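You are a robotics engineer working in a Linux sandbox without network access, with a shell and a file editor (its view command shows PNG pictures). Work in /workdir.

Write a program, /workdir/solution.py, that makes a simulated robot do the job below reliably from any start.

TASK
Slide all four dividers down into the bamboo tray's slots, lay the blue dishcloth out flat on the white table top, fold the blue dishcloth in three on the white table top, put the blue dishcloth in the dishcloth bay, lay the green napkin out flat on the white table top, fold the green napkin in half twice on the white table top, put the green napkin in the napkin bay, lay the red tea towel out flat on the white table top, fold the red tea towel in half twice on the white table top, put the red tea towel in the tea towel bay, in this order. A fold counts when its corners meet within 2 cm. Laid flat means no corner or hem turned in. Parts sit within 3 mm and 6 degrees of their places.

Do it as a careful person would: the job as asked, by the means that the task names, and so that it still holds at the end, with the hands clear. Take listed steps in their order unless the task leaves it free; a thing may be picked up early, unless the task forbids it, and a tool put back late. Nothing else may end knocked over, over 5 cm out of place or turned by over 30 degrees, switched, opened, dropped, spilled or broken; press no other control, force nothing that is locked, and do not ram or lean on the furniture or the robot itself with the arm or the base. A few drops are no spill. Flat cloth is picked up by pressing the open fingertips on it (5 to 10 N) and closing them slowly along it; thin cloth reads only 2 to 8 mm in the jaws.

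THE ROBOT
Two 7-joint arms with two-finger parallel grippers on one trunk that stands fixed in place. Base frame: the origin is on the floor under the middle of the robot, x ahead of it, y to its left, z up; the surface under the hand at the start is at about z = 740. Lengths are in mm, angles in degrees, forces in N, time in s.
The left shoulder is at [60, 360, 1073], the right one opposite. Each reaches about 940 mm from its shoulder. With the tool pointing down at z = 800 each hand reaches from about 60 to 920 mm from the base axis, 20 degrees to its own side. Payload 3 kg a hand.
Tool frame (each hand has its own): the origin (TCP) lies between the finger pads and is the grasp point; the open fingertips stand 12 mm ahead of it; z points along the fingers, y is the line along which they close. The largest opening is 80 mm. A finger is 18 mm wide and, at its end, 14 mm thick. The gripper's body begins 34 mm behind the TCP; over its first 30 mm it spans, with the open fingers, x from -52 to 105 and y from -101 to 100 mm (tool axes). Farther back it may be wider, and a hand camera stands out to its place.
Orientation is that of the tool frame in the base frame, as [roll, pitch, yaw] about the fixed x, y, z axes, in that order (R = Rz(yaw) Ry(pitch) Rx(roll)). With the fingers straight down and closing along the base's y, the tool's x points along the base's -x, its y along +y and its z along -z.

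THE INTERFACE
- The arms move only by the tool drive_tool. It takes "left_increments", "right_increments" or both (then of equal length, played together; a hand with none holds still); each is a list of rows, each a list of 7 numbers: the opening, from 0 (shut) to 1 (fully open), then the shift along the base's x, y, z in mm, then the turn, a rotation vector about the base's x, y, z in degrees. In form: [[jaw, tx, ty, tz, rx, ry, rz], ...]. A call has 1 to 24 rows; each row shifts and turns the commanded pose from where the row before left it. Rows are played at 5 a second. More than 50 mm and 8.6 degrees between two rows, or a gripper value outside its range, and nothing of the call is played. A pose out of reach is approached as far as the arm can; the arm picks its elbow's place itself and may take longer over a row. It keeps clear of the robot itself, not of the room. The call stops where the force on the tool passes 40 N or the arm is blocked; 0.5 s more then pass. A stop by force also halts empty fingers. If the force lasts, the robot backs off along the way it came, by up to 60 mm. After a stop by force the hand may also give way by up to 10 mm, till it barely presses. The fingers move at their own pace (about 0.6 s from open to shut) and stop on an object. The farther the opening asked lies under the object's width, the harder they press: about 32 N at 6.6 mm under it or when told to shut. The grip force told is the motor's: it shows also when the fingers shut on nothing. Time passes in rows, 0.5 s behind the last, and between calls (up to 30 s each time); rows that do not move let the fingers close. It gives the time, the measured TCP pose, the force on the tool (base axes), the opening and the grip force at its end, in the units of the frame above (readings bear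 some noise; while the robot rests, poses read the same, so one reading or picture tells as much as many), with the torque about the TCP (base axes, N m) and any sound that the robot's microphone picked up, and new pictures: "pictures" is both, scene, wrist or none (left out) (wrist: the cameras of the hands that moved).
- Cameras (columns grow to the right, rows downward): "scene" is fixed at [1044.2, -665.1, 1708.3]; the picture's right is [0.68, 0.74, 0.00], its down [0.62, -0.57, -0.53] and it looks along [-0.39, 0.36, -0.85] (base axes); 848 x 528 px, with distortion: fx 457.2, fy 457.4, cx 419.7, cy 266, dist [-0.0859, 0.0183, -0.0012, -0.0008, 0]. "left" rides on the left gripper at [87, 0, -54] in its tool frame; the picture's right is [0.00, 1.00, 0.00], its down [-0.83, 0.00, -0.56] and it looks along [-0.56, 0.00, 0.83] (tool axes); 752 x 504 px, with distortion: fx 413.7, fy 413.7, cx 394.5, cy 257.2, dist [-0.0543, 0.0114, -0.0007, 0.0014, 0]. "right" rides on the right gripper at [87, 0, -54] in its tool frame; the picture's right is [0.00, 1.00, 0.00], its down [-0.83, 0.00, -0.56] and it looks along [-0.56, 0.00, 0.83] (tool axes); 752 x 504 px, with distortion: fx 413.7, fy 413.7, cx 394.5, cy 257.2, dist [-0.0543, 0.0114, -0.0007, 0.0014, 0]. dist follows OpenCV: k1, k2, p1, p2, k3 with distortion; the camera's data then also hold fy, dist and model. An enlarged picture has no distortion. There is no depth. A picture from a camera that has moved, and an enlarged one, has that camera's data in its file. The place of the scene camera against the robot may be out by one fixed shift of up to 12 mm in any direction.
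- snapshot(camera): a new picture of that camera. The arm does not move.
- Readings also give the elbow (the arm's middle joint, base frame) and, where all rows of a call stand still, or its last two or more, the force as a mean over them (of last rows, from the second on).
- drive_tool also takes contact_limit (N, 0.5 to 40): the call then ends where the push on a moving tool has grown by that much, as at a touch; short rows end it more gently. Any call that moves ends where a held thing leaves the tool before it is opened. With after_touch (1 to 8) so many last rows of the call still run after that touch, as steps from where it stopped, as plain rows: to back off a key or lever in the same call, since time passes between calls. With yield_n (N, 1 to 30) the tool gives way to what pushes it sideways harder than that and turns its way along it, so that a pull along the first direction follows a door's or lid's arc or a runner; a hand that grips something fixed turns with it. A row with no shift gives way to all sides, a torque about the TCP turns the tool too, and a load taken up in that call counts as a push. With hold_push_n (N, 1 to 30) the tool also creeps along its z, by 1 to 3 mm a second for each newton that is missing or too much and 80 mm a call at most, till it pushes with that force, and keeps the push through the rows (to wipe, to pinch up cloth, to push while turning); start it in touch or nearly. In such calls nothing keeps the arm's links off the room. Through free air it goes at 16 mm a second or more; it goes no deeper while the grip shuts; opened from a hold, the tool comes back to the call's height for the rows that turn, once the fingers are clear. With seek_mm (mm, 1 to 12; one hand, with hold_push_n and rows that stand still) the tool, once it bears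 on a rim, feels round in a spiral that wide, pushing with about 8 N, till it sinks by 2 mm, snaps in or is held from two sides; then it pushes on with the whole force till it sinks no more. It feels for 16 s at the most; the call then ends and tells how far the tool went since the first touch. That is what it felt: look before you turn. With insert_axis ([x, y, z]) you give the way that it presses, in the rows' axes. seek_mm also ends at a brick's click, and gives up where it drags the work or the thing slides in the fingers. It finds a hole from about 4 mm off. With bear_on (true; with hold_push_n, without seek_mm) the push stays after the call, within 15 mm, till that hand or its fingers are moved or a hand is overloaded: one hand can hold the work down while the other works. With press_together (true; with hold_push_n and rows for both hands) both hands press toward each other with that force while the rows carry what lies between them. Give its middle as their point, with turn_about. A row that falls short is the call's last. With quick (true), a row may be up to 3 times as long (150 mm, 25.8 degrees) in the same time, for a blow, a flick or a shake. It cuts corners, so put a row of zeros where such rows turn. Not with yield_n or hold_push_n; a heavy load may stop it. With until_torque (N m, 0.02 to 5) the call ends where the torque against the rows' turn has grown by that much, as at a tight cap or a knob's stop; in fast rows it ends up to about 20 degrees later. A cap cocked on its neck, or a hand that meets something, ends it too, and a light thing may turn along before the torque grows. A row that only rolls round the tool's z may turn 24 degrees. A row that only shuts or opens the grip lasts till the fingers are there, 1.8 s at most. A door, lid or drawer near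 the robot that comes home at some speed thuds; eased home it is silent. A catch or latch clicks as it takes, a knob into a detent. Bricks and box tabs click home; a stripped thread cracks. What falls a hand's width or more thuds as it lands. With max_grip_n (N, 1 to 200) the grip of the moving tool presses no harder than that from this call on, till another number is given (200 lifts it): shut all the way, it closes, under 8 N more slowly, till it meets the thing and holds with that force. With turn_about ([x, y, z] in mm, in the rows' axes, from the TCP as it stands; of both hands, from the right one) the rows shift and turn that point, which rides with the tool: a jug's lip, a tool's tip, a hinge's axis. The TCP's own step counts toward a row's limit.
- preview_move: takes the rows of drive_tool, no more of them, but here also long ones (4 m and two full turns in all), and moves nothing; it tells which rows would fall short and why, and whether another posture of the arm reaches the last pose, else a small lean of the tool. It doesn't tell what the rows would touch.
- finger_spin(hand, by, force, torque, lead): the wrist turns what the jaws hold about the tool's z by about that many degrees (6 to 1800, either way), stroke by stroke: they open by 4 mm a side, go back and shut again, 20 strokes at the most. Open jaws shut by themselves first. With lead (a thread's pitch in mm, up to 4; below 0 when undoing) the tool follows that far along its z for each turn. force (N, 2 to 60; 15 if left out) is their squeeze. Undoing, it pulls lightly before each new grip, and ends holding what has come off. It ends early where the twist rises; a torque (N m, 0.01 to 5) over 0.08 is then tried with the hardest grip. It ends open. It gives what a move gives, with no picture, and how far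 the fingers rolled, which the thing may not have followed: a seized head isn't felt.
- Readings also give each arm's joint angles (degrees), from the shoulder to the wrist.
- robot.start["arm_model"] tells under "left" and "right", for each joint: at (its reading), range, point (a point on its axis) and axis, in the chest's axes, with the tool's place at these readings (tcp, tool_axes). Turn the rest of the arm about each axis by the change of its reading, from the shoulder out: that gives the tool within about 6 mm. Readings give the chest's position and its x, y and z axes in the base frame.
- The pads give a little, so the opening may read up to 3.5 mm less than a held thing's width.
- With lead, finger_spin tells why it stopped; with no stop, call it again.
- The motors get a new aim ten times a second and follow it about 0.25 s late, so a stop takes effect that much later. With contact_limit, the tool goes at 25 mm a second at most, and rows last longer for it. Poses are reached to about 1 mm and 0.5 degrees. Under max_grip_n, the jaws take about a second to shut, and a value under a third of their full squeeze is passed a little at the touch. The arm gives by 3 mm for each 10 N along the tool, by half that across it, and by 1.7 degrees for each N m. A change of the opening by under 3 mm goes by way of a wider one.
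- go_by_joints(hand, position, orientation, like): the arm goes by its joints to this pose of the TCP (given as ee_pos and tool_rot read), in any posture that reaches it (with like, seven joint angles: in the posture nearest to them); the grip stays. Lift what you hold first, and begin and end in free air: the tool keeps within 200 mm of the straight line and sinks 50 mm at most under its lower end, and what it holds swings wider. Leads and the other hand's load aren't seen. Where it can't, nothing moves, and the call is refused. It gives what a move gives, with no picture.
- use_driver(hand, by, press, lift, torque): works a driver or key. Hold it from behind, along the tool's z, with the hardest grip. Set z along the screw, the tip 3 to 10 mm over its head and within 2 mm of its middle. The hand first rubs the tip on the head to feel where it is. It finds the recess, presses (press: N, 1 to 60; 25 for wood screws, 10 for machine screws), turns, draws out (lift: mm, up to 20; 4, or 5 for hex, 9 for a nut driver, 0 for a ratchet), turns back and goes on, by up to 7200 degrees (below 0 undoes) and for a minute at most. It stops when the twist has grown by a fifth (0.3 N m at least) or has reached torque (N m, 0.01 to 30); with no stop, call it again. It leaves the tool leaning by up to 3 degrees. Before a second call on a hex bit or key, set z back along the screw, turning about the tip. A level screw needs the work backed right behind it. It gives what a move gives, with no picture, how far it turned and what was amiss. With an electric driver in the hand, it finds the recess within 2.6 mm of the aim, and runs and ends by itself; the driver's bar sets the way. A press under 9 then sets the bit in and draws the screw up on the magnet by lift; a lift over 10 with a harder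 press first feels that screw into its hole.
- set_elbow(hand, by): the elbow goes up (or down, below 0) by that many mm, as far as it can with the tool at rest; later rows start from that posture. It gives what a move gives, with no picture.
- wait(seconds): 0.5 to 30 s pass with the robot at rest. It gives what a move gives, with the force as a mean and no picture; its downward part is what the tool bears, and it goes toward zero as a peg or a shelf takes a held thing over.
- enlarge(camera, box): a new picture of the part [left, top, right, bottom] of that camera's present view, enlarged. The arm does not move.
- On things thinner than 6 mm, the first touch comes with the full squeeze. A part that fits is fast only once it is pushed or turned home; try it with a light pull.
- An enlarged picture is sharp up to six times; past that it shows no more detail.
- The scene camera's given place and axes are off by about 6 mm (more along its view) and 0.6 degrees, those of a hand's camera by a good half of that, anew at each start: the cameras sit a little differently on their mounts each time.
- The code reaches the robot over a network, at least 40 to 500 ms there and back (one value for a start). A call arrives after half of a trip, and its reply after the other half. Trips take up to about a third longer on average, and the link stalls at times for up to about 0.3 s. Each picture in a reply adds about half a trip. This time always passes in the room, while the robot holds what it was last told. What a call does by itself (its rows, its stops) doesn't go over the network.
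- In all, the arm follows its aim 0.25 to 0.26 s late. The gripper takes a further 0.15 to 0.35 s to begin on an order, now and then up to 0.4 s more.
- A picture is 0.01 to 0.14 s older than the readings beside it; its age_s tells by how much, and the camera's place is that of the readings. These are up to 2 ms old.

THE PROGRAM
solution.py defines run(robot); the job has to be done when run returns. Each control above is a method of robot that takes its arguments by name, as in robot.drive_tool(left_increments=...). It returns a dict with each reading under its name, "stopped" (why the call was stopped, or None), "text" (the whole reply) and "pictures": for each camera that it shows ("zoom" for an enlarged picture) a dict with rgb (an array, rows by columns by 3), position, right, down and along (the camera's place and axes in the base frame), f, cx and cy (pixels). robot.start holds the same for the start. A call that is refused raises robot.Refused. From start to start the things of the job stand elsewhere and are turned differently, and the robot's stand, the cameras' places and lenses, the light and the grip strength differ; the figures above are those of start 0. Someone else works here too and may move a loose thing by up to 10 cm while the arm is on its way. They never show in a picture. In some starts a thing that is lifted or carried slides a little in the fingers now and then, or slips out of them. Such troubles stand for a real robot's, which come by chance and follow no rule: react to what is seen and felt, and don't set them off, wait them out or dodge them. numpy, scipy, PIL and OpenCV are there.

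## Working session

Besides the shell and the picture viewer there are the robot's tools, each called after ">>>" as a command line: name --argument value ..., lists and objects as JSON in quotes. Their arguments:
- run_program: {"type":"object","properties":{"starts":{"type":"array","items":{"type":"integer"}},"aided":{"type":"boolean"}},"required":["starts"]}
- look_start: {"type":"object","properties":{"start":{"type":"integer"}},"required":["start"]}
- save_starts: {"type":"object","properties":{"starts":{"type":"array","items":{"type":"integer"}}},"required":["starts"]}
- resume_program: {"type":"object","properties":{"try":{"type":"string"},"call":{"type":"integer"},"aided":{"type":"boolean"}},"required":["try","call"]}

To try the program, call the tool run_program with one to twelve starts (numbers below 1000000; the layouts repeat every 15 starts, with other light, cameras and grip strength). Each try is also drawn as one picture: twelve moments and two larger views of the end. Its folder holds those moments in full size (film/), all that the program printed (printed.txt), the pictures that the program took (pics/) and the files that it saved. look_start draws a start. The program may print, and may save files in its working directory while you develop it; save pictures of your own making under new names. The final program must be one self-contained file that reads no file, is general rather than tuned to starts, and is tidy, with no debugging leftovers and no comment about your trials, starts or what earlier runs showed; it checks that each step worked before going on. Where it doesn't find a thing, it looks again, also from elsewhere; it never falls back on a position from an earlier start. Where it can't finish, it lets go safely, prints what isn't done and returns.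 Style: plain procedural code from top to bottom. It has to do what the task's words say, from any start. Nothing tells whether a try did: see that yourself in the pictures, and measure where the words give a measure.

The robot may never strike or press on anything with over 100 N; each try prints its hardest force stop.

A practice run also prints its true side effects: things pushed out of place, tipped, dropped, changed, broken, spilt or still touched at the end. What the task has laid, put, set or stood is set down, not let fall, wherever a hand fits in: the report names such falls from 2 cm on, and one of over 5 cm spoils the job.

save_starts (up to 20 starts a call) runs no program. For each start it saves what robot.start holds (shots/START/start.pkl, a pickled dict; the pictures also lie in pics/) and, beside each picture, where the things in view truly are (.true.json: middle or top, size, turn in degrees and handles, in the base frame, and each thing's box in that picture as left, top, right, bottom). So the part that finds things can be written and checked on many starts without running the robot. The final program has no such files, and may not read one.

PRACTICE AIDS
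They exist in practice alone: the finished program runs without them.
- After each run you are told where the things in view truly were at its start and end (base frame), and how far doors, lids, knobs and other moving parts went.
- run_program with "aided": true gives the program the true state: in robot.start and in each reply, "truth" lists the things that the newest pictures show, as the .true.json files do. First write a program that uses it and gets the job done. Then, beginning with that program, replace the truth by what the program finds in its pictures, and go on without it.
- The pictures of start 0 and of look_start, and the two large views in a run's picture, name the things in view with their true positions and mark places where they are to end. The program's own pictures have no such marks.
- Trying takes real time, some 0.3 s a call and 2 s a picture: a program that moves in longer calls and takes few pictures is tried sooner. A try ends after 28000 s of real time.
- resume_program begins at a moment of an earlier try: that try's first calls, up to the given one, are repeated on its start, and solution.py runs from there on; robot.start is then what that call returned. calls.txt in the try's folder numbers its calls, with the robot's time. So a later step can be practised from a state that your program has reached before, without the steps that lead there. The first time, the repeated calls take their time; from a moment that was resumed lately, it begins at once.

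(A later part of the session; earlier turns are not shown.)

```bash
cd /workdir && cat src/f_handling.py
```

```text
# ---------------------------------------------------------------- handling cloth

# A grip tells for each hand where it pinches, and the bearing from its outer finger to its inner one.
SIDE = {"left": 1, "right": -1}
OTHER = {"left": "right", "right": "left"}
TOUCH = TABLE + FINGERTIP + 3.0
OVERLAP = 7.0


def reaching(hand, p, R):
    """The orientation R, leaning out no more than it must for the hand to reach p."""
    axis = heading(bearing(np.asarray(p) - SHOULDER[hand]) - 90)
    leans = np.arange(0, 71, 2.0)
    margins = [reach_margin(hand, p, turn(axis, lean) @ R) for lean in leans]
    return turn(axis, leans[np.argmax(np.minimum(margins, 8))]) @ R


def carry(hand, p, R, **pace):
    return way(hand, p, reaching(hand, p, R), **pace)


def nearer_hand(p):
    return "left" if p[1] > 0 else "right"


def has_cloth(hand):
    return 0.9 < opening(hand) < 40 and aim(hand)[2] == 0


def see_cloth(name, near, height=480):
    """Look down on a cloth till all of it shows. Gives the picture, its outline and where that is cut off."""
    for _ in range(3):
        hand = nearer_hand(near)
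        view = look(hand, near - [0.15 * height, 0, 0], height, -180 * SIDE[hand], park(OTHER[hand]))
        outline, cut = outline_of(view, name)
        if outline is None or not cut.any():
            break
        near, height = at((outline.min(0) + outline.max(0)) / 2, TABLE), height + 40
    return view, outline, cut


def hem_orientations(axis, span, turns=(0, 0)):
    """How both hands stand at a hem that runs from the right one to the left one; they lean apart where they come close."""
    room = np.interp(wrap(axis - 90) + 90, [0, 45, 90, 135, 180], [255, 175, 175, 195, 285])
    lean = np.clip((room - span) / 6, 0, 16)
    yaws = {hand: axis - 90 - 90 * SIDE[hand] + t for hand, t in zip(HANDS, turns)}
    return {hand: tool(yaw, lean * (1 - 0.3 * SIDE[hand] * heading(axis)[0]), yaw) for hand, yaw in yaws.items()}


def over(spot, R, height=0.0):
    """Where the TCP is when the fingertips' lowest edge stands this high over cloth at the spot."""
    edge = FINGERTIP * R[:, 2] - 9 * R[:, 0] * np.clip(R[2, 0] * 8, -1, 1)
    return at(spot, TABLE + 3 + height) - edge


def pinch(poses, gap):
    """Press the open fingertips on the cloth and close them slowly along it; poses gives each hand's spot and orientation."""
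    go(both(*[carry(hand, over(spot, R, 90), R, jaw=gap, speed=450) for hand, (spot, R) in poses.items()],
            *[park(hand) for hand in HANDS if hand not in poses]))
    go(both(*[way(hand, over(spot, R, 30), R) for hand, (spot, R) in poses.items()]),
       both(*[way(hand, over(spot, R, 8), speed=60) for hand, (spot, R) in poses.items()]))
    go(both(*[way(hand, rows=5) for hand in poses]), hold_push_n=7, pictures="wrist" if state.get("film") else None)
    before = [(position(h)[2], state["reply"][h + "_force"][2]) for h in poses]
    t0 = state["reply"]["time"]
    for n in range(3):
        if not go(both(*[way(hand, jaw=0, rows=3) for hand in poses]), hold_push_n=7, pictures="wrist" if state.get("film") else None)["stopped"]:
            break
    print("pinch", gap, n, np.array(before).ravel(), np.array([(position(h)[2], state["reply"][h + "_force"][2], opening(h)) for h in poses]).ravel(), round(state["reply"]["time"] - t0, 1))
    return all(has_cloth(hand) for hand in poses)


def rise(hands):
    go(both(*[carry(hand, aim(hand)[0] + 70 * UP, aim(hand)[1], speed=200) for hand in hands]), pictures="wrist" if state.get("film") else None)


def drop_pinch(hands, gap):
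    go(both(*[way(hand, jaw=gap) for hand in hands]))
    rise(hands)


def smooth_out(outward, gap):
    """Undo a pinch: the inner finger stays where it is while the outer one strokes the hem out; outward is per hand."""
    options = {"hold_push_n": state["press"]} if state["press"] else {}
    if options:
        go(both(*[way(hand, rows=4) for hand in outward]), **options)
    go(both(*[way(hand, aim(hand)[0] + gap / 2 * heading(angle), jaw=gap, rows=5) for hand, angle in outward.items()]),
       both(*[way(hand, rows=2) for hand in outward]), **options)
    print("smoothed", state["reply"]["stopped"], [(position(h)[2], state["reply"][h + "_force"][2], opening(h)) for h in outward])
    if state["reply"]["stopped"]:
        go(both(*[way(hand, jaw=gap) for hand in outward]))
    rise(outward)


def spot_at(outline, tip, inward, gap):
    """The place for a pinch along this bearing with both fingers on the cloth and the outer one nearest to a tip."""
    grid = plane_grid((tip[0] - 80, tip[0] + 80, tip[1] - 80, tip[1] + 80), tip[2], 2.0).reshape(-1, 3)
    u, v = heading(inward), heading(inward + 90)
    pads = [along * u + across * v for along in (-gap / 2 - OVERLAP + 2, 0, gap / 2 + 7) for across in (-5, 5)]
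    fits = covers(outline, grid[:, None] + np.array(pads)).all(1) & (grid[:, 0] > state["edge"] + 12 + gap / 2 * abs(u[0]))
    miss = np.linalg.norm(grid - gap / 2 * u - tip, axis=1) + 1000 * ~fits
    return grid[miss.argmin()], miss.min()


def single_yaw(hand, inward):
    """The yaw at which a hand closes along this bearing, with its wrist near the middle of its range."""
    return -70 * SIDE[hand] + wrap(inward - 90 + 70 * SIDE[hand], 180)


def move_heap(outline, goal):
    """Take a crumpled cloth by its middle and draw it to the goal."""
    inner = outline[outline[:, 0] > state["edge"] + 20]
    spot = middle_of(outline if len(inner) < 20 else inner)
    hand = nearer_hand(spot + goal - [0, 0, 0])
    yaw = bearing(spot - SHOULDER[hand])
    R = reaching(hand, at(spot, TOUCH + 30), tool(yaw + 180 * (hand == "right") - 180 * (hand == "left")))
    if pinch({hand: (spot, R)}, 70) or opening(hand) > 1:
        go(carry(hand, at(spot, TABLE + 170), R), carry(hand, at(goal, TABLE + 170), R), carry(hand, at(goal, TOUCH + 25), R, speed=150))
    drop_pinch([hand], 70)


def hang_and_draw(name, outline, corner, y, gap):
    """Let the cloth hang from one corner, and draw it out over the table so that its other corners show."""
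    hand = max(HANDS, key=lambda h: reach_margin(h, corner["tip"], DOWN))
    side, length = SIDE[hand], math.hypot(*CLOTHS[name]["sides"]) - gap
    spot, _ = spot_at(outline, corner["tip"], corner["inward"], gap)
    yaw = single_yaw(hand, corner["inward"])
    if not pinch({hand: (spot, tool(yaw))}, gap):
        return drop_pinch([hand], gap)
    inward = 45 * side
    turned = tool(yaw + wrap(inward - corner["inward"]))
    if abs(yaw + wrap(inward - corner["inward"]) + 40 * side) > 150:
        inward = 45 * side
        turned = tool(single_yaw(hand, inward))
    end = np.array([state["edge"] + 90, y - side * 90, TOUCH + 6])
    start = at(end + (length + 90) * heading(inward), TABLE + length + 40)
    go(carry(hand, at(spot, TABLE + 200), tool(yaw)), carry(hand, start, turned, speed=200), way(hand, rows=4))
    print("hung", opening(hand), state["reply"]["stopped"])
    if has_cloth(hand):
        go(carry(hand, end + 60 * heading(inward) + 25 * UP, turned), carry(hand, end, turned, speed=150))
        return smooth_out({hand: inward + 180}, gap)
    drop_pinch([hand], gap)


def corner_grip(outline, right, left, gap):
    """Spots near two corners and the turns of the hands there, such that they stay clear of each other; and a rating."""
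    axis = bearing(left - right)
    choices = [[(t, *spot_at(outline, tip, axis - 90 + t, gap)) for t in (0, -25, 25, -50, 50)] for tip in (left, right)]

    def cost(choice):
        bulk = sum(max(55, 100 * abs(heading(t)[1]) + 20 * heading(t)[0]) for t, _, _ in choice)
        squeeze = max(bulk + 25 - np.linalg.norm(choice[0][1] - choice[1][1]), 0)
        return 10 * squeeze + sum(miss + abs(t) / 6 for t, _, miss in choice)

    best = min(((a, b) for a in choices[0] for b in choices[1]), key=cost)
    spots = [spot for _, spot, _ in best]
    return spots, [t + wrap(axis - bearing(spots[0] - spots[1])) for t, _, _ in best], cost(best)


def take_hem(spots, turns, gap):
    """Pinch a hem with both hands, at the left and the right spot. Gives what is held, or None."""
    hem = {"span": np.linalg.norm(spots[0] - spots[1]), "turns": turns, "gap": gap,
           "middle": at((spots[0] + spots[1]) / 2, TABLE), "axis": bearing(spots[0] - spots[1])}
    orientations = hem_orientations(hem["axis"], hem["span"], turns)
    if pinch({hand: (spot, orientations[hand]) for hand, spot in zip(HANDS, spots)}, gap):
        return hem
    return drop_pinch(HANDS, gap)


def hold(hem, middle, height, axis, **pace):
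    """The waypoint at which the held hem lies along this axis, this high over the place of its middle."""
    orientations = hem_orientations(axis, hem["span"], hem["turns"])
    return both(*[carry(hand, over(middle + SIDE[hand] * hem["span"] / 2 * heading(axis), R, height), R, **pace)
                  for hand, R in orientations.items()])


def outward_of(hem, axis):
    return {hand: axis + 90 + t for hand, t in zip(HANDS, hem["turns"])}


def give_up_hem(hem):
    """Lower what is still held to the table and let it go."""
    go(both(*[carry(hand, at([max(aim(hand)[0][0] - 150, state["edge"] + 100), aim(hand)[0][1]], TOUCH + 30), tool(-90 * SIDE[hand]))
              for hand in HANDS]))
    drop_pinch(HANDS, hem["gap"])


def stretch_and_lay(name, hem, y):
    """Lift the cloth by the held corners, pull the hem between them straight, and lay the cloth down toward the robot."""
    short, long = CLOTHS[name]["sides"]
    top, middle = long - hem["gap"] + 20, np.array([740, y, TABLE])
    hem["span"] -= 4
    go(hold(hem, hem["middle"], 110, hem["axis"]), hold(hem, middle, top, 90), hold(hem, middle, top, 90, rows=2))
    if all(map(has_cloth, HANDS)):
        before, first = position("left") - position("right"), hem["span"]
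        go(both(*[way(hand, aim(hand)[0] + SIDE[hand] * (long + 40 - hem["span"]) / 2 * heading(90), speed=25) for hand in HANDS]), contact_limit=3)
        hem["span"] += (position("left") - position("right") - before)[1] - 5
        print("stretched", round(first), round(hem["span"]), [(opening(h), state["reply"][h + "_force"][1]) for h in HANDS], (state["reply"]["stopped"] or "")[:60])
    if all(map(has_cloth, HANDS)):
        near, top = np.array([state["edge"] + 50 + hem["gap"], y, TABLE]), (short if hem["span"] > short + 20 else long) - hem["gap"] + 5
        far = np.array([900, y, TABLE])
        go(hold(hem, middle, top + 15, 90), hold(hem, far, top, 90, speed=150), hold(hem, far, top, 90, rows=3),
           hold(hem, near + [70, 0, 0], 30, 90), hold(hem, near, state["drop"], 90, speed=150))
        print("laid", [opening(h) for h in HANDS], state["reply"]["stopped"])
    if all(map(has_cloth, HANDS)):
        return smooth_out(outward_of(hem, 90), hem["gap"])
    give_up_hem(hem)


def take_side(right, left, gap):
    """Pinch a straight side of a flat or folded cloth at its two corners."""
    along, inward = unit(left - right), heading(bearing(left - right) - 90)
    return take_hem([corner + (OVERLAP + gap / 2) * inward - side * 11 * along for corner, side in ((left, 1), (right, -1))], (0, 0), gap)


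def lower_corners(name, guesses, axis):
    """Measure the corners of the layer on the table, each by the camera of the hand above it."""
    found = {}
    for hand, guess in guesses.items():
        outline, cut = outline_of(view_of(hand), name)
        near = [] if outline is None else [c["tip"] for c in corners_of(outline, cut) if np.linalg.norm(c["tip"] - guess) < 70]
        diagonal = heading(axis + 90 - 45 * SIDE[hand])
        found[hand] = max(near, key=lambda tip: tip @ diagonal) if near else None
    return found


def fold_in_half(name, hem, length, origin, axis, layers):
    """Lay the hanging cloth down away from the robot, then carry the held hem back onto the free one."""
    u, taken = heading(axis - 90), OVERLAP + hem["gap"]
    free, radius = length - taken, length / 2 - taken
    hem["span"] -= 2

    def place(s, height, **pace):
        return hold(hem, origin + s * u, height, axis, **pace)

    go(hold(hem, hem["middle"], 0.6 * free, hem["axis"], speed=150), place(-50, free + 25, speed=150), place(-50, free + 25, rows=5))
    if all(map(has_cloth, HANDS)):
        go(place(-30, free, speed=100), place(length / 2 + 0.75 * radius, 0.6 * radius, speed=120), place(length / 2 + 0.3 * radius, 0.85 * radius, speed=100),
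           place(length / 2 - 0.1 * radius, 0.85 * radius, speed=100), place(length / 2 - 0.5 * radius, 0.65 * radius, speed=100), pictures="both")
    if not all(map(has_cloth, HANDS)):
        return give_up_hem(hem)
    guesses = {hand: origin + SIDE[hand] * (hem["span"] / 2 + 12) * heading(axis) for hand in HANDS}
    found = lower_corners(name, guesses, axis)
    print("lower", [None if found[h] is None else np.array([(found[h] - guesses[h]) @ u, (found[h] - guesses[h]) @ heading(axis)]) for h in HANDS])
    shifts = [found[hand] - guesses[hand] for hand in HANDS if found[hand] is not None]
    if shifts:
        origin = origin + at(np.mean(shifts, 0), 0)
    if len(shifts) == 2:
        axis += wrap(bearing(found["left"] - found["right"]) - axis)
        u = heading(axis - 90)
    go(place(taken + 0.15 * radius, 0.3 * radius + 3 * layers, speed=80), place(taken, state["drop"] + 3 * layers, speed=80))
    smooth_out(outward_of(hem, axis), hem["gap"])


def fold_in_three(hem, length):
    """Carry the held hem out over the cloth and back, so that the cloth lies in three layers."""
    u, free = heading(hem["axis"] - 90), length - OVERLAP - hem["gap"]
    far = hem["middle"] + free * u
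    first, second = free - length / 3, free - 2 * length / 3
    hem["span"] -= 2

    def place(s, height, **pace):
        return hold(hem, far + s * u, height, hem["axis"], **pace)

    path = [place(-length / 3 - first * math.cos(a), 0.75 * first * math.sin(a), speed=110) for a in np.radians([30, 60, 90, 120, 150])]
    go(*path, place(second - 3, 12, speed=80), pictures="both")
    go(place(0.3 * second, second + 8, speed=80), place(-0.6 * second, 0.7 * second + 8, speed=80), place(-second, state["drop"] + 8, speed=80), pictures="both")
    smooth_out(outward_of(hem, hem["axis"]), hem["gap"])
```

```bash
cd /workdir && cat src/b_camera.py src/e_outline.py dev.py exp3.py
```

```text
# ---------------------------------------------------------------- cameras

def project(cam, points):
    """Pixel coordinates of points of the base frame."""
    d = np.asarray(points, float) - cam["position"]
    depth = np.maximum(d @ cam["along"], 1.0)
    x, y = np.clip(d @ cam["right"] / depth, -1.4, 1.4), np.clip(d @ cam["down"] / depth, -1.4, 1.4)
    if cam.get("dist") is not None:
        k1, k2, p1, p2, k3 = cam["dist"]
        r2 = x * x + y * y
        gain = 1 + r2 * (k1 + r2 * (k2 + r2 * k3))
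        x, y = (x * gain + 2 * p1 * x * y + p2 * (r2 + 2 * x * x),
                y * gain + p1 * (r2 + 2 * y * y) + 2 * p2 * x * y)
    return np.stack([cam["f"] * x + cam["cx"], cam.get("fy", cam["f"]) * y + cam["cy"]], -1)


def sample(image, pixels, outside=0):
    """Values of a picture at an array of pixel coordinates."""
    pixels = np.asarray(pixels, np.float32)
    grid = pixels.reshape(-1, pixels.shape[-2], 2)
    values = cv2.remap(image, grid, None, cv2.INTER_LINEAR, borderValue=(outside,) * 3)
    return values.reshape(pixels.shape[:-1] + image.shape[2:])


def plane_grid(box, z, step=1.0):
    """Points of a level plane; rows run along x and columns along y."""
    xs, ys = np.meshgrid(np.arange(box[0], box[1], step), np.arange(box[2], box[3], step), indexing="ij")
    return np.stack([xs, ys, np.full_like(xs, z, dtype=float)], -1)


def remounted(cam, mount):
    """The camera shifted and turned in its own axes by three lengths and three angles."""
    axes = np.column_stack([cam["right"], cam["down"], cam["along"]])
    turned = axes @ Rotation.from_rotvec(mount[3:], degrees=True).as_matrix()
    return {**cam, "position": cam["position"] + axes @ mount[:3],
            "right": turned[:, 0], "down": turned[:, 1], "along": turned[:, 2]}


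def finger_mask(cam, gap):
    """The pixels of a hand's camera that its own fingers may cover."""
    c, s = math.cos(math.radians(CAMERA_PITCH)), math.sin(math.radians(CAMERA_PITCH))
    own = {**cam, "position": CAMERA_IN_TOOL, "right": np.array([0.0, 1.0, 0.0]),
           "down": np.array([-c, 0.0, -s]), "along": np.array([-s, 0.0, c])}
    mask = np.zeros(cam["rgb"].shape[:2], np.uint8)
    for side in (-1, 1):
        corners = [(x, side * (gap / 2 + y), z) for x in (-12, 12)
                   for y, z in ((-4, 14), (17, 14), (-4, -10), (18, -3), (4, -30), (38, -30))]
        cv2.fillConvexPoly(mask, cv2.convexHull(np.int32(project(own, corners))), 1)
    return mask > 0


def make_view(cam, gap):
    """A hand's picture with the table's colour taken as white, and the pixels that can be trusted."""
    valid = ~finger_mask(cam, gap)
    rgb = cam["rgb"].astype(np.float32) + 4
    spread = np.log(rgb.max(2) / rgb.min(2))
    light = rgb.mean(2)
    pale = valid & (spread < 0.33) & (light > 0.6 * np.percentile(light[valid], 90)) & (rgb.max(2) < 250)
    white = np.median(rgb[pale], 0) if pale.sum() > 2000 else np.full(3, np.percentile(light, 90))
    colour = (rgb / white).astype(np.float32)
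    logs = np.log(cv2.GaussianBlur(colour, (0, 0), 0.7))
    return {**cam, "colour": colour, "logs": logs, "valid": valid.astype(np.float32)}


def view_of(hand):
    """The newest picture of a hand's camera, ready for measuring."""
    cam = remounted(state["reply"]["pictures"][hand], state["mount"][hand])
    return make_view(cam, opening(hand))


def look(hand, target, height, yaw, *others, tilts=(0, 12, 24, 34)):
    """Bring a hand's camera over the target and take a picture; others are waypoints of the other hand."""
    go(both(way(hand, *viewpoint(hand, target, height, yaw, tilts), 80, speed=450), *others), pictures="wrist")
    return view_of(hand)


def seen(view, points):
    return sample(view["valid"], project(view, points)) > 0.99


def hue_and_depth(logs):
    """The hue (0 is red, 45 orange, 90 yellow) and the depth of a colour, whatever the light on it."""
    red, yellow = logs[..., 0] - logs[..., 1], logs[..., 1] - logs[..., 2]
    return np.degrees(np.arctan2(yellow, red)), np.hypot(red, yellow)


def is_bamboo(logs):
    hue, depth = hue_and_depth(logs)
    return (hue > 47) & (hue < 80) & (depth > 0.3)


def is_walnut(logs):
    hue, depth = hue_and_depth(logs)
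    return (hue > 8) & (hue < 44) & (depth > 0.17)


def is_table(logs):
    return (np.ptp(logs, axis=-1) < 0.22) & (logs.mean(-1) > -1.1)


def table_map(views, box, z, step, test):
    """Per point of a level plane, the share of the pictures showing it in which it passes the test; nan if none does."""
    grid = plane_grid(box, z, step)
    votes, count = 0.0, 0.0
    for view in views:
        pixels = project(view, grid)
        shown = sample(view["valid"], pixels) > 0.99
        votes, count = votes + shown * test(sample(view["logs"], pixels)), count + shown
    return np.where(count > 0, votes / np.maximum(count, 1), np.nan)


# ---------------------------------------------------------------- seeing the cloths

# For each cloth: the range of its hue, the least depth of its colour, and its short and long side.
CLOTHS = {"blue dishcloth": {"hue": (-160, -100), "depth": 0.24, "sides": (250, 250)},
          "green napkin": {"hue": (105, 165), "depth": 0.2, "sides": (250, 250)},
          "red tea towel": {"hue": (-20, 20), "depth": 0.15, "sides": (260, 370)}}


def colour_test(name):
    def test(logs):
        hue, depth = hue_and_depth(logs)
        return (hue > CLOTHS[name]["hue"][0]) & (hue < CLOTHS[name]["hue"][1]) & (depth > CLOTHS[name]["depth"])
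    return test


def outline_of(view, name, z=TABLE + 2):
    """The cloth's outline, anticlockwise in steps of 1 mm, and for each point whether the picture is cut off there."""
    x, y = view["position"][:2]
    box = (state["edge"] - 90, 1160, max(y - 620, state["tray"][1] - 200), min(y + 620, state["tray"][1] + 1120))
    pixels = project(view, plane_grid(box, z))
    shown = sample(view["valid"], pixels) > 0.99
    mask = cv2.morphologyEx(np.uint8(colour_test(name)(sample(view["logs"], pixels)) & shown), cv2.MORPH_OPEN, np.ones((2, 2)))
    if name == "red tea towel":
        mask = cv2.morphologyEx(mask, cv2.MORPH_CLOSE, cv2.getStructuringElement(cv2.MORPH_ELLIPSE, (15, 15)))
    contours = cv2.findContours(mask, cv2.RETR_EXTERNAL, cv2.CHAIN_APPROX_NONE)[0]
    if not contours or max(map(cv2.contourArea, contours)) < 600:
        return None, None
    cells = max(contours, key=cv2.contourArea)[:, 0, ::-1]
    cut = cv2.erode(np.uint8(shown), np.ones((7, 7)), borderValue=0)[tuple(cells.T)] == 0
    points = ndimage.gaussian_filter1d(cells + [box[0] - 0.5, box[2] - 0.5], 1.0, axis=0, mode="wrap")
    run = np.r_[0, np.cumsum(np.linalg.norm(np.diff(points, axis=0), axis=1))]
    steps = np.arange(0, run[-1] + 0.5)
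    outline = np.column_stack([np.interp(steps, run, points[:, 0]), np.interp(steps, run, points[:, 1]), 0 * steps + z])
    return outline, np.interp(steps, run, cut) > 0


def area_of(outline):
    return cv2.contourArea(np.float32(outline[:, :2]))


def middle_of(outline):
    moments = cv2.moments(np.float32(outline[:, :2]))
    return np.array([moments["m10"] / moments["m00"], moments["m01"] / moments["m00"], TABLE])


def corners_of(outline, cut):
    """The outline's corners, those most like a true corner of the cloth first.

    Each has its tip, the bearing that leads from there into the cloth, its angle and its rating from 0 to 1."""
    def shifted(k):
        return np.roll(outline, -k, 0)

    ahead, behind = shifted(9) - outline, outline - shifted(-9)
    bend = np.degrees(np.arctan2(np.cross(behind, ahead)[:, 2], (ahead * behind).sum(1)))
    peaks = (bend == ndimage.maximum_filter1d(bend, 17, mode="wrap")) & (bend > 35)
    corners = []
    for i in np.flatnonzero(peaks & ~ndimage.maximum_filter1d(cut, 21, mode="wrap")):
        lines, straight = [], []
        for side in (1, -1):
            leg = outline.take(i + side * np.arange(3, 60), 0, mode="wrap")
            start, direction = leg[:12].mean(0), unit(leg[9:13].mean(0) - leg[:4].mean(0))
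            astray = np.abs(np.cross(leg - start, direction)[:, 2]) > 1 + 0.12 * np.arange(len(leg))
            lines.append((start, direction))
            straight.append(3 + np.r_[astray, True].argmax())
        (a, u), (b, v) = lines
        angle = (bearing(v) - bearing(u)) % 360
        if 10 < angle < 150:
            tip = a + u * np.cross(b - a, v)[2] / np.cross(u, v)[2]
            blunt = np.linalg.norm(outline - tip, axis=1).min() * math.sin(math.radians(angle / 2)) / 0.7
            rating = (math.exp(-((angle - 88) / (45 if angle < 88 else 25)) ** 2) * math.exp(-(max(blunt - 1.2, 0) / 1.8) ** 2)
                      * min(1, min(straight) / 28) * min(1, 0.4 + sum(straight) / 150))
            corners.append({"tip": outline[i], "inward": bearing(u) + angle / 2, "angle": angle, "rating": rating})
    return sorted(corners, key=lambda c: -c["rating"])


def covers(outline, points):
    """Whether each point lies within the outline."""
    origin = outline[:, :2].min(0) - 2
    mask = np.zeros(np.int32(np.ptp(outline[:, :2], axis=0) + 5), np.uint8)
    cv2.fillPoly(mask, [np.int32(outline[:, 1::-1] - origin[::-1] + 0.5)], 1)
    cells = np.clip(np.int32(np.asarray(points)[..., :2] - origin + 0.5), 0, np.array(mask.shape) - 1)
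    return mask[cells[..., 0], cells[..., 1]] > 0


def quadrangle_of(outline):
    """The corners (near right, far right, far left, near left) in which the outline's four sides would meet."""
    box = np.array([at(p, outline[0, 2]) for p in cv2.boxPoints(cv2.minAreaRect(np.float32(outline[:, :2])))])
    box = box[np.argsort([bearing(p - box.mean(0)) for p in box])]
    box = np.roll(box, -np.argmin(box[:, 0] + box[:, 1]), 0)
    for _ in range(2):
        sides = np.roll(box, -1, 0) - box
        lengths = np.linalg.norm(sides, axis=1)
        along = ((outline[:, None] - box) * sides).sum(2) / lengths ** 2
        nearest = np.abs(np.cross(outline[:, None] - box, sides)[..., 2] / lengths).argmin(1)
        lines = []
        for k in range(4):
            points = outline[(nearest == k) & (np.abs(along[:, k] - 0.5) < 0.44), :2]
            if len(points) < 10:
                return box
            line = cv2.fitLine(np.float32(points), cv2.DIST_HUBER, 1.5, 0.01, 0.01).ravel()
            lines.append((at(line[2:], outline[0, 2]), at(line[:2], 0)))
        crossings = [(a, u, b, v, np.cross(u, v)[2]) for (a, u), (b, v) in zip(lines[-1:] + lines[:-1], lines)]
        if min(abs(c[4]) for c in crossings) < 0.5:
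            return box
        box = np.array([a + u * np.cross(b - a, v)[2] / sine for a, u, b, v, sine in crossings])
    return box


def side_lengths(corners):
    """The lengths of the right, far, left and near side."""
    return np.linalg.norm(np.roll(corners, -1, 0) - corners, axis=1)


def departure(outline, corners):
    """How far the outline strays from the quadrangle, and the quadrangle's corners from the outline."""
    polygon = np.float32(corners[:, :2])
    astray = max(abs(cv2.pointPolygonTest(polygon, tuple(map(float, p[:2])), True)) for p in outline[::3])
    return astray, max(np.linalg.norm(outline - c, axis=1).min() for c in corners)
"""Development helpers: loads the source parts into one namespace and logs the calls."""
import glob, time, json, os, pickle
import numpy as np, cv2
def load_src(ns, parts=None):
    for f in sorted(glob.glob('/workdir/src/*.py')):
        if parts is None or os.path.basename(f)[0] in parts:
            exec(compile(open(f).read(), f, 'exec'), ns)
class Logged:
    def __init__(s, robot):
        s.r = robot; s.start = robot.start; s.Refused = robot.Refused; s.t0 = time.time(); s.n = 0
        s.log = open('calls.log', 'w'); s.truth = robot.start.get('truth')
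    def __getattr__(s, name):
        def call(**kw):
            r = getattr(s.r, name)(**kw); s.n += 1
            if r.get('truth'): s.truth = r['truth']
            opts = {k: v for k, v in kw.items() if 'increments' not in k}
            hs = [h for h in ('left', 'right') if h + '_increments' in kw]
            nrows = len(kw[hs[0] + '_increments']) if hs else 0
            line = '%d real %.0f sim %s %s rows %d %s' % (s.n, time.time() - s.t0, r.get('time'), name, nrows, opts)
            for h in hs:
                line += ' | %s %s %s f %s w %s' % (h[0], r[h + '_ee_pos'], r[h + '_tool_rot'], r.get(h + '_mean force', r[h + '_force']), r[h + '_grip_width'])
            if hs:
                tail = r['text'].split('chest axes')[-1].split('\n', 1)
                if len(tail) > 1: line += ' || ' + tail[1].replace('\n', ' / ')[:170]
            s.log.write(line + '\n'); s.log.flush()
            return r
        return call
def things(truth, name): return [t for t in truth if t['name'] == name]
def load(f):
    c = json.load(open(f[:-4] + '.json'))
    c = {k: (np.array(v) if isinstance(v, list) else v) for k, v in c.items()}
    c['rgb'] = cv2.imread(f)[..., ::-1].copy()
    return c
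def top(ns, cam, box, z=742, step=1.0, grid=True):
    im = ns['sample'](cam['rgb'], ns['project'](cam, ns['plane_grid'](box, z, step)))[..., ::-1].copy()
    if grid:
        for x in range(int(np.ceil(box[0] / 50) * 50), int(box[1]), 50):
            r = int((x - box[0]) / step); cv2.putText(im, str(x), (0, r + 4), 0, 0.35, (0, 0, 255), 1)
            for y in range(int(np.ceil(box[2] / 50) * 50), int(box[3]), 50):
                c = int((y - box[2]) / step); cv2.drawMarker(im, (c, r), (0, 0, 0), cv2.MARKER_CROSS, 3)
        for y in range(int(np.ceil(box[2] / 50) * 50), int(box[3]), 50):
            cv2.putText(im, str(y), (int((y - box[2]) / step) - 10, 10), 0, 0.35, (0, 0, 255), 1)
    return im
def quiet(ns):
    """Send the program's prints to notes.txt."""
    import builtins
    f = open('notes.txt', 'w'); np.set_printoptions(precision=2, suppress=True, linewidth=200)
    def p(*a):
        r = ns['state'].get('robot'); builtins.print('[%s]' % getattr(r, 'n', ''), *a, file=f, flush=True)
    ns['print'] = p; cv2.setNumThreads(1)
def draw(ns, view, outline, corners=(), marks=(), text='', half=None):
    c = (outline.min(0) + outline.max(0)) / 2; h = half or max(np.ptp(outline, axis=0).max() / 2 + 25, 130)
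    box = (c[0] - h, c[0] + h, c[1] - h, c[1] + h); k = 2 * h / 460
    im = top(ns, view, box, 742, k)
    px = lambda p: (int((p[1] - box[2]) / k), int((p[0] - box[0]) / k))
    for p in outline[::3]: cv2.circle(im, px(p), 0, (0, 255, 255))
    for q in corners:
        if q['rating'] > 0.04:
            cv2.line(im, px(q['tip']), px(q['tip'] - 10 * ns['heading'](q['inward'])), (0, 0, 0), 1)
            cv2.putText(im, '%d/%d' % (q['rating'] * 100, q['angle']), px(q['tip'] - 14 * ns['heading'](q['inward']) - [0, 10, 0]), 0, 0.45, (160, 0, 160), 1)
    for p in marks: cv2.circle(im, px(p), 8, (0, 200, 255), 2)
    cv2.putText(im, text, (30, 30), 0, 0.55, (0, 0, 0), 2)
    return im[:460, :460]
class Cap(Exception): pass
def dump_dividers(ns):
    """Practice only: get the dividers out of the work area by the true state."""
    st, go, way, tool, at = ns['state'], ns['go'], ns['way'], ns['tool'], ns['at']
    y = st['tray'][1]
    for rep in range(3):
        ns['look']('right', (640, y + 330), 480, 90)
        ds = [d for d in things(st['robot'].truth, 'tray divider') if d['centre'][1] > y + 200 and d['centre'][2] > 700]
        if not ds: break
        for d in sorted(ds, key=lambda d: d['centre'][0]):
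            p = at(d['centre'], max(d['centre'][2] + 10, 754)); a = d['yaw'] % 180
            lean = next((l for l in range(0, 40, 2) if ns['reach_margin']('right', p, tool(a, l, a - 90)) > 0), 40)
            R = tool(a, lean, a - 90)
            go(way('right', p - 70 * R[:, 2], R, 44 if d['centre'][2] > 755 else 70, speed=600), way('right', p, speed=200), way('right', jaw=0))
            go(way('right', p + [-20, 0, 100], speed=300), way('right', [560 + 10 * ds.index(d), y - 200, 880], tool(0), speed=600), way('right', jaw=70))
def bin_cloth(ns, name, to=None):
    st, go, way, at = ns['state'], ns['go'], ns['way'], ns['at']
    t = things(st['robot'].start['truth'], name)[0]; p = at(t['centre'], 760)
    h = 'left' if to is not None else 'right'
    if h == 'right' and ns['reach_margin'](h, p, ns['DOWN']) < -30:
        bin_cloth(ns, name, np.array([620., 0, 0])); p = np.array([620., 0, 760])
    yaw = ns['tool'](-90 * ns['SIDE'][h])
    go(ns['both'](ns['carry'](h, p + [0, 0, 90], yaw, jaw=70, speed=500), ns['park'](ns['OTHER'][h])), ns['carry'](h, p + [0, 0, 6], yaw, speed=150), way(h, jaw=0))
    to = np.array([800, st['tray'][1] - 50, 0]) if to is None else to
    go(ns['carry'](h, at(p, 950), yaw), ns['carry'](h, at(to, 950), yaw, speed=400), ns['carry'](h, at(to, 800), yaw), way(h, jaw=70), ns['carry'](h, at(to, 950), yaw, speed=400))
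def sweep_dividers(ns):
    """Practice only: shove the dividers off the near edge, by the true state."""
    st, go, way, tool, at = ns['state'], ns['go'], ns['way'], ns['tool'], ns['at']
    y = st['tray'][1]
    ds = [d for d in things(st['robot'].start['truth'], 'tray divider')]
    for rep in range(3):
        if not ds: break
        d = max(ds, key=lambda d: d['centre'][0]); x = d['centre'][0] + abs(np.cos(np.radians(d['yaw']))) * 60 + 30
        yy = d['centre'][1] if rep else np.mean([e['centre'][1] for e in ds])
        R = ns['reaching']('right', np.array([x, yy, 775]), tool(0))
        go(way('right', [x, yy, 850], R, 80, speed=600), way('right', [x, yy, 772], speed=300), way('right', [min(x, 780), yy, 770], tool(0), speed=240), way('right', [435, yy, 770], speed=240), way('right', [435, yy, 900], speed=600))
        ns['look']('right', (640, y + 330), 480, 90)
        ds = [d for d in things(st['robot'].truth, 'tray divider') if d['centre'][1] > y + 190 and d['centre'][2] > 700]
import sys, time, os, traceback
sys.path.insert(0, '/workdir')
import dev
dev.load_src(globals()); dev.quiet(globals())
def show(name, near, tag):
    view, outline, cut = see_cloth(name, near, 400)
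    q = quadrangle_of(outline); state['n'] += 1
    print(tag, state['reply']['time'], 'area', round(area_of(outline)), side_lengths(q), np.array(departure(outline, q)), q[:, :2].ravel())
    cv2.imwrite('r%d.png' % state['n'], dev.draw(globals(), view, outline, [], q, '%d %s' % (state['k'], tag)))
    return outline, q
def side_toward(q, outward):
    k = max(range(4), key=lambda k: unit(q[k] + q[k - 1] - 2 * q.mean(0)) @ heading(outward))
    return q[k], q[k - 1], (side_lengths(q)[k] + side_lengths(q)[k - 2]) / 2
def run(robot):
    robot = dev.Logged(robot); begin(robot)
    k = state['k'] = int(os.getcwd().split('start')[-1])
    name = list(CLOTHS)[k % 3]; v = k // 3 % 4
    gap0 = (38, 48)[v % 2]
    state.update(press=(0, 3)[v // 2], drop=(5, 3)[v // 2], n=0)
    survey(); dev.sweep_dividers(globals()); calibrate_left_camera()
    c = state['tray'][1] + 355
    if k % 3 == 0: dev.bin_cloth(globals(), 'green napkin', np.array([900, c + 540, 0]))
    if k % 3 >= 1: dev.bin_cloth(globals(), 'blue dishcloth')
    if k % 3 == 2: dev.bin_cloth(globals(), 'green napkin')
    near = at(dev.things(robot.start['truth'], name)[0]['centre'], TABLE)
    y = 40 if k % 3 == 2 else -20
    short, long = CLOTHS[name]['sides']
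    print(name, 'gap', gap0, 'press', state['press'], state['reply']['time'])
    tried = []; last = 0; was_two = False
    for n in range(9):
        view, outline, cut = see_cloth(name, near)
        if outline is None: return
        corners = [q for q in corners_of(outline, cut) if q['tip'][0] > state['edge'] + 5][:7]
        again = 0
        for q in corners:
            m = sum(np.linalg.norm(q['tip'] - t) < 15 for t in tried); q['again'] = m
            q['rating'] = (q['rating'] + 0.05) * 0.6 ** m
        q4 = quadrangle_of(outline); near = middle_of(outline); L = side_lengths(q4); dep = departure(outline, q4)
        print('round', n, state['reply']['time'], 'area', round(area_of(outline)), L, np.array(dep))
        flat = min(np.abs(L - [short, long, short, long]).max(), np.abs(L - [long, short, long, short]).max()) < 16 and max(dep) < 10
        def ok(h, q): return reach_margin(h, q['tip'] + 20 * heading(q['inward']) + 20 * UP, DOWN) > 0
        def fit(a, b):
            d = np.linalg.norm(a['tip'] - b['tip']); axis = bearing(b['tip'] - a['tip'])
            facing = np.mean([heading(q['inward']) @ heading(axis - 90) for q in (a, b)])
            return (d > 140) * (d < long + 25) * (0.3 + min(d / long, 1) ** 3) * (10 < axis < 170) * np.clip(facing * 2 + 0.3, 0, 1)
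        pairs = [(a['rating'] * b['rating'] * fit(a, b), a, b) for a in corners for b in corners if a is not b and ok('right', a) and ok('left', b)]
        pair = max(pairs, key=lambda p: p[0]) if pairs else None
        two = pair and pair[0] > (0.03 if n else 0.12)
        ones = [q for q in corners if ok('left', q) or ok('right', q)]
        one = max(ones, key=lambda q: q['rating']) if ones else None
        chosen = pair[1:] if two else [one] if one else []
        gap = gap0 + 10 * max([q['again'] for q in chosen] + [0]); gap = min(gap, 68)
        tried = tried[-4:] * (abs(area_of(outline) - last) < 2500) + [q['tip'] for q in chosen]; last = area_of(outline)
        state['n'] += 1
        cv2.imwrite('r%d.png' % state['n'], dev.draw(globals(), view, outline, corners, [] if flat else [q['tip'] for q in chosen], '%d r%d' % (k, n)))
        if flat: break
        if n == 8 or state['reply']['time'] > 270: return
        if two:
            spots, turns, cost = corner_grip(outline, pair[1]['tip'], pair[2]['tip'], gap)
            print('grip', np.round(turns), round(cost))
            two = cost < 200
        if two:
            hem = take_hem(spots, turns, gap)
            if hem: stretch_and_lay(name, hem, y)
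        elif one: hang_and_draw(name, outline, one, y, gap)
        else: move_heap(outline, np.array([640, y, TABLE]))
        near = np.array([640, y, TABLE])
    state['film'] = True
    def take(q, outward):
        for gap in (gap0, gap0 + 10):
            right, left, length = side_toward(q, outward)
            hem = take_side(right, left, gap)
            if hem: return hem, length
            q = show(name, q.mean(0), 'retry')[1]
        return None, None
    hem, length = take(q4, 180)
    if not hem: return
    if k % 3 == 0:
        fold_in_three(hem, 250)
        outline, q = show(name, near, 'fold3')
    else:
        fold_in_half(name, hem, length, np.array([state['edge'] + 80 + 0.29 * hem['span'], -70 - 0.4 * (length - 250), TABLE]), 125, 1)
        outline, q = show(name, np.array([650, -20, TABLE]), 'fold1')
        hem, length = take(q, 125)
        if not hem: return
        fold_in_half(name, hem, length, np.array([state['edge'] + 100, -40, TABLE]), 90, 2)
        outline, q = show(name, np.array([640, -40, TABLE]), 'fold2')
    gap = gap0 + 10
    L = side_lengths(q); outward = 270 if k % 3 == 0 or L[1] > L[0] + 30 else 180
    right, left, length = side_toward(q, outward)
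    inward = bearing(left - right) - 90; u = heading(inward)
    spot = (right + left) / 2 + (OVERLAP + gap / 2) * u; R = tool(single_yaw('right', inward))
    if pinch({'right': (spot, R)}, gap):
        free = length - gap - OVERLAP
        go(both(way('right', over(spot, R, free + 50), speed=120), way('left', *camera_pose(at(spot + [-120, 290, 0], 930), -70, 62), 80, speed=450)), way('right', rows=3), pictures='both')
        print('carried', opening('right'))
        go(way('right', over(spot + (free + 20) * u, R, free + 20), speed=120), way('right', rows=3), way('right', over(spot + 20 * u, R, 25), speed=120), way('right', over(spot, R, 8), speed=120))
        smooth_out({'right': inward + 180}, gap)
    else: drop_pinch(['right'], gap)
    show(name, middle_of(outline), 'moved')
```

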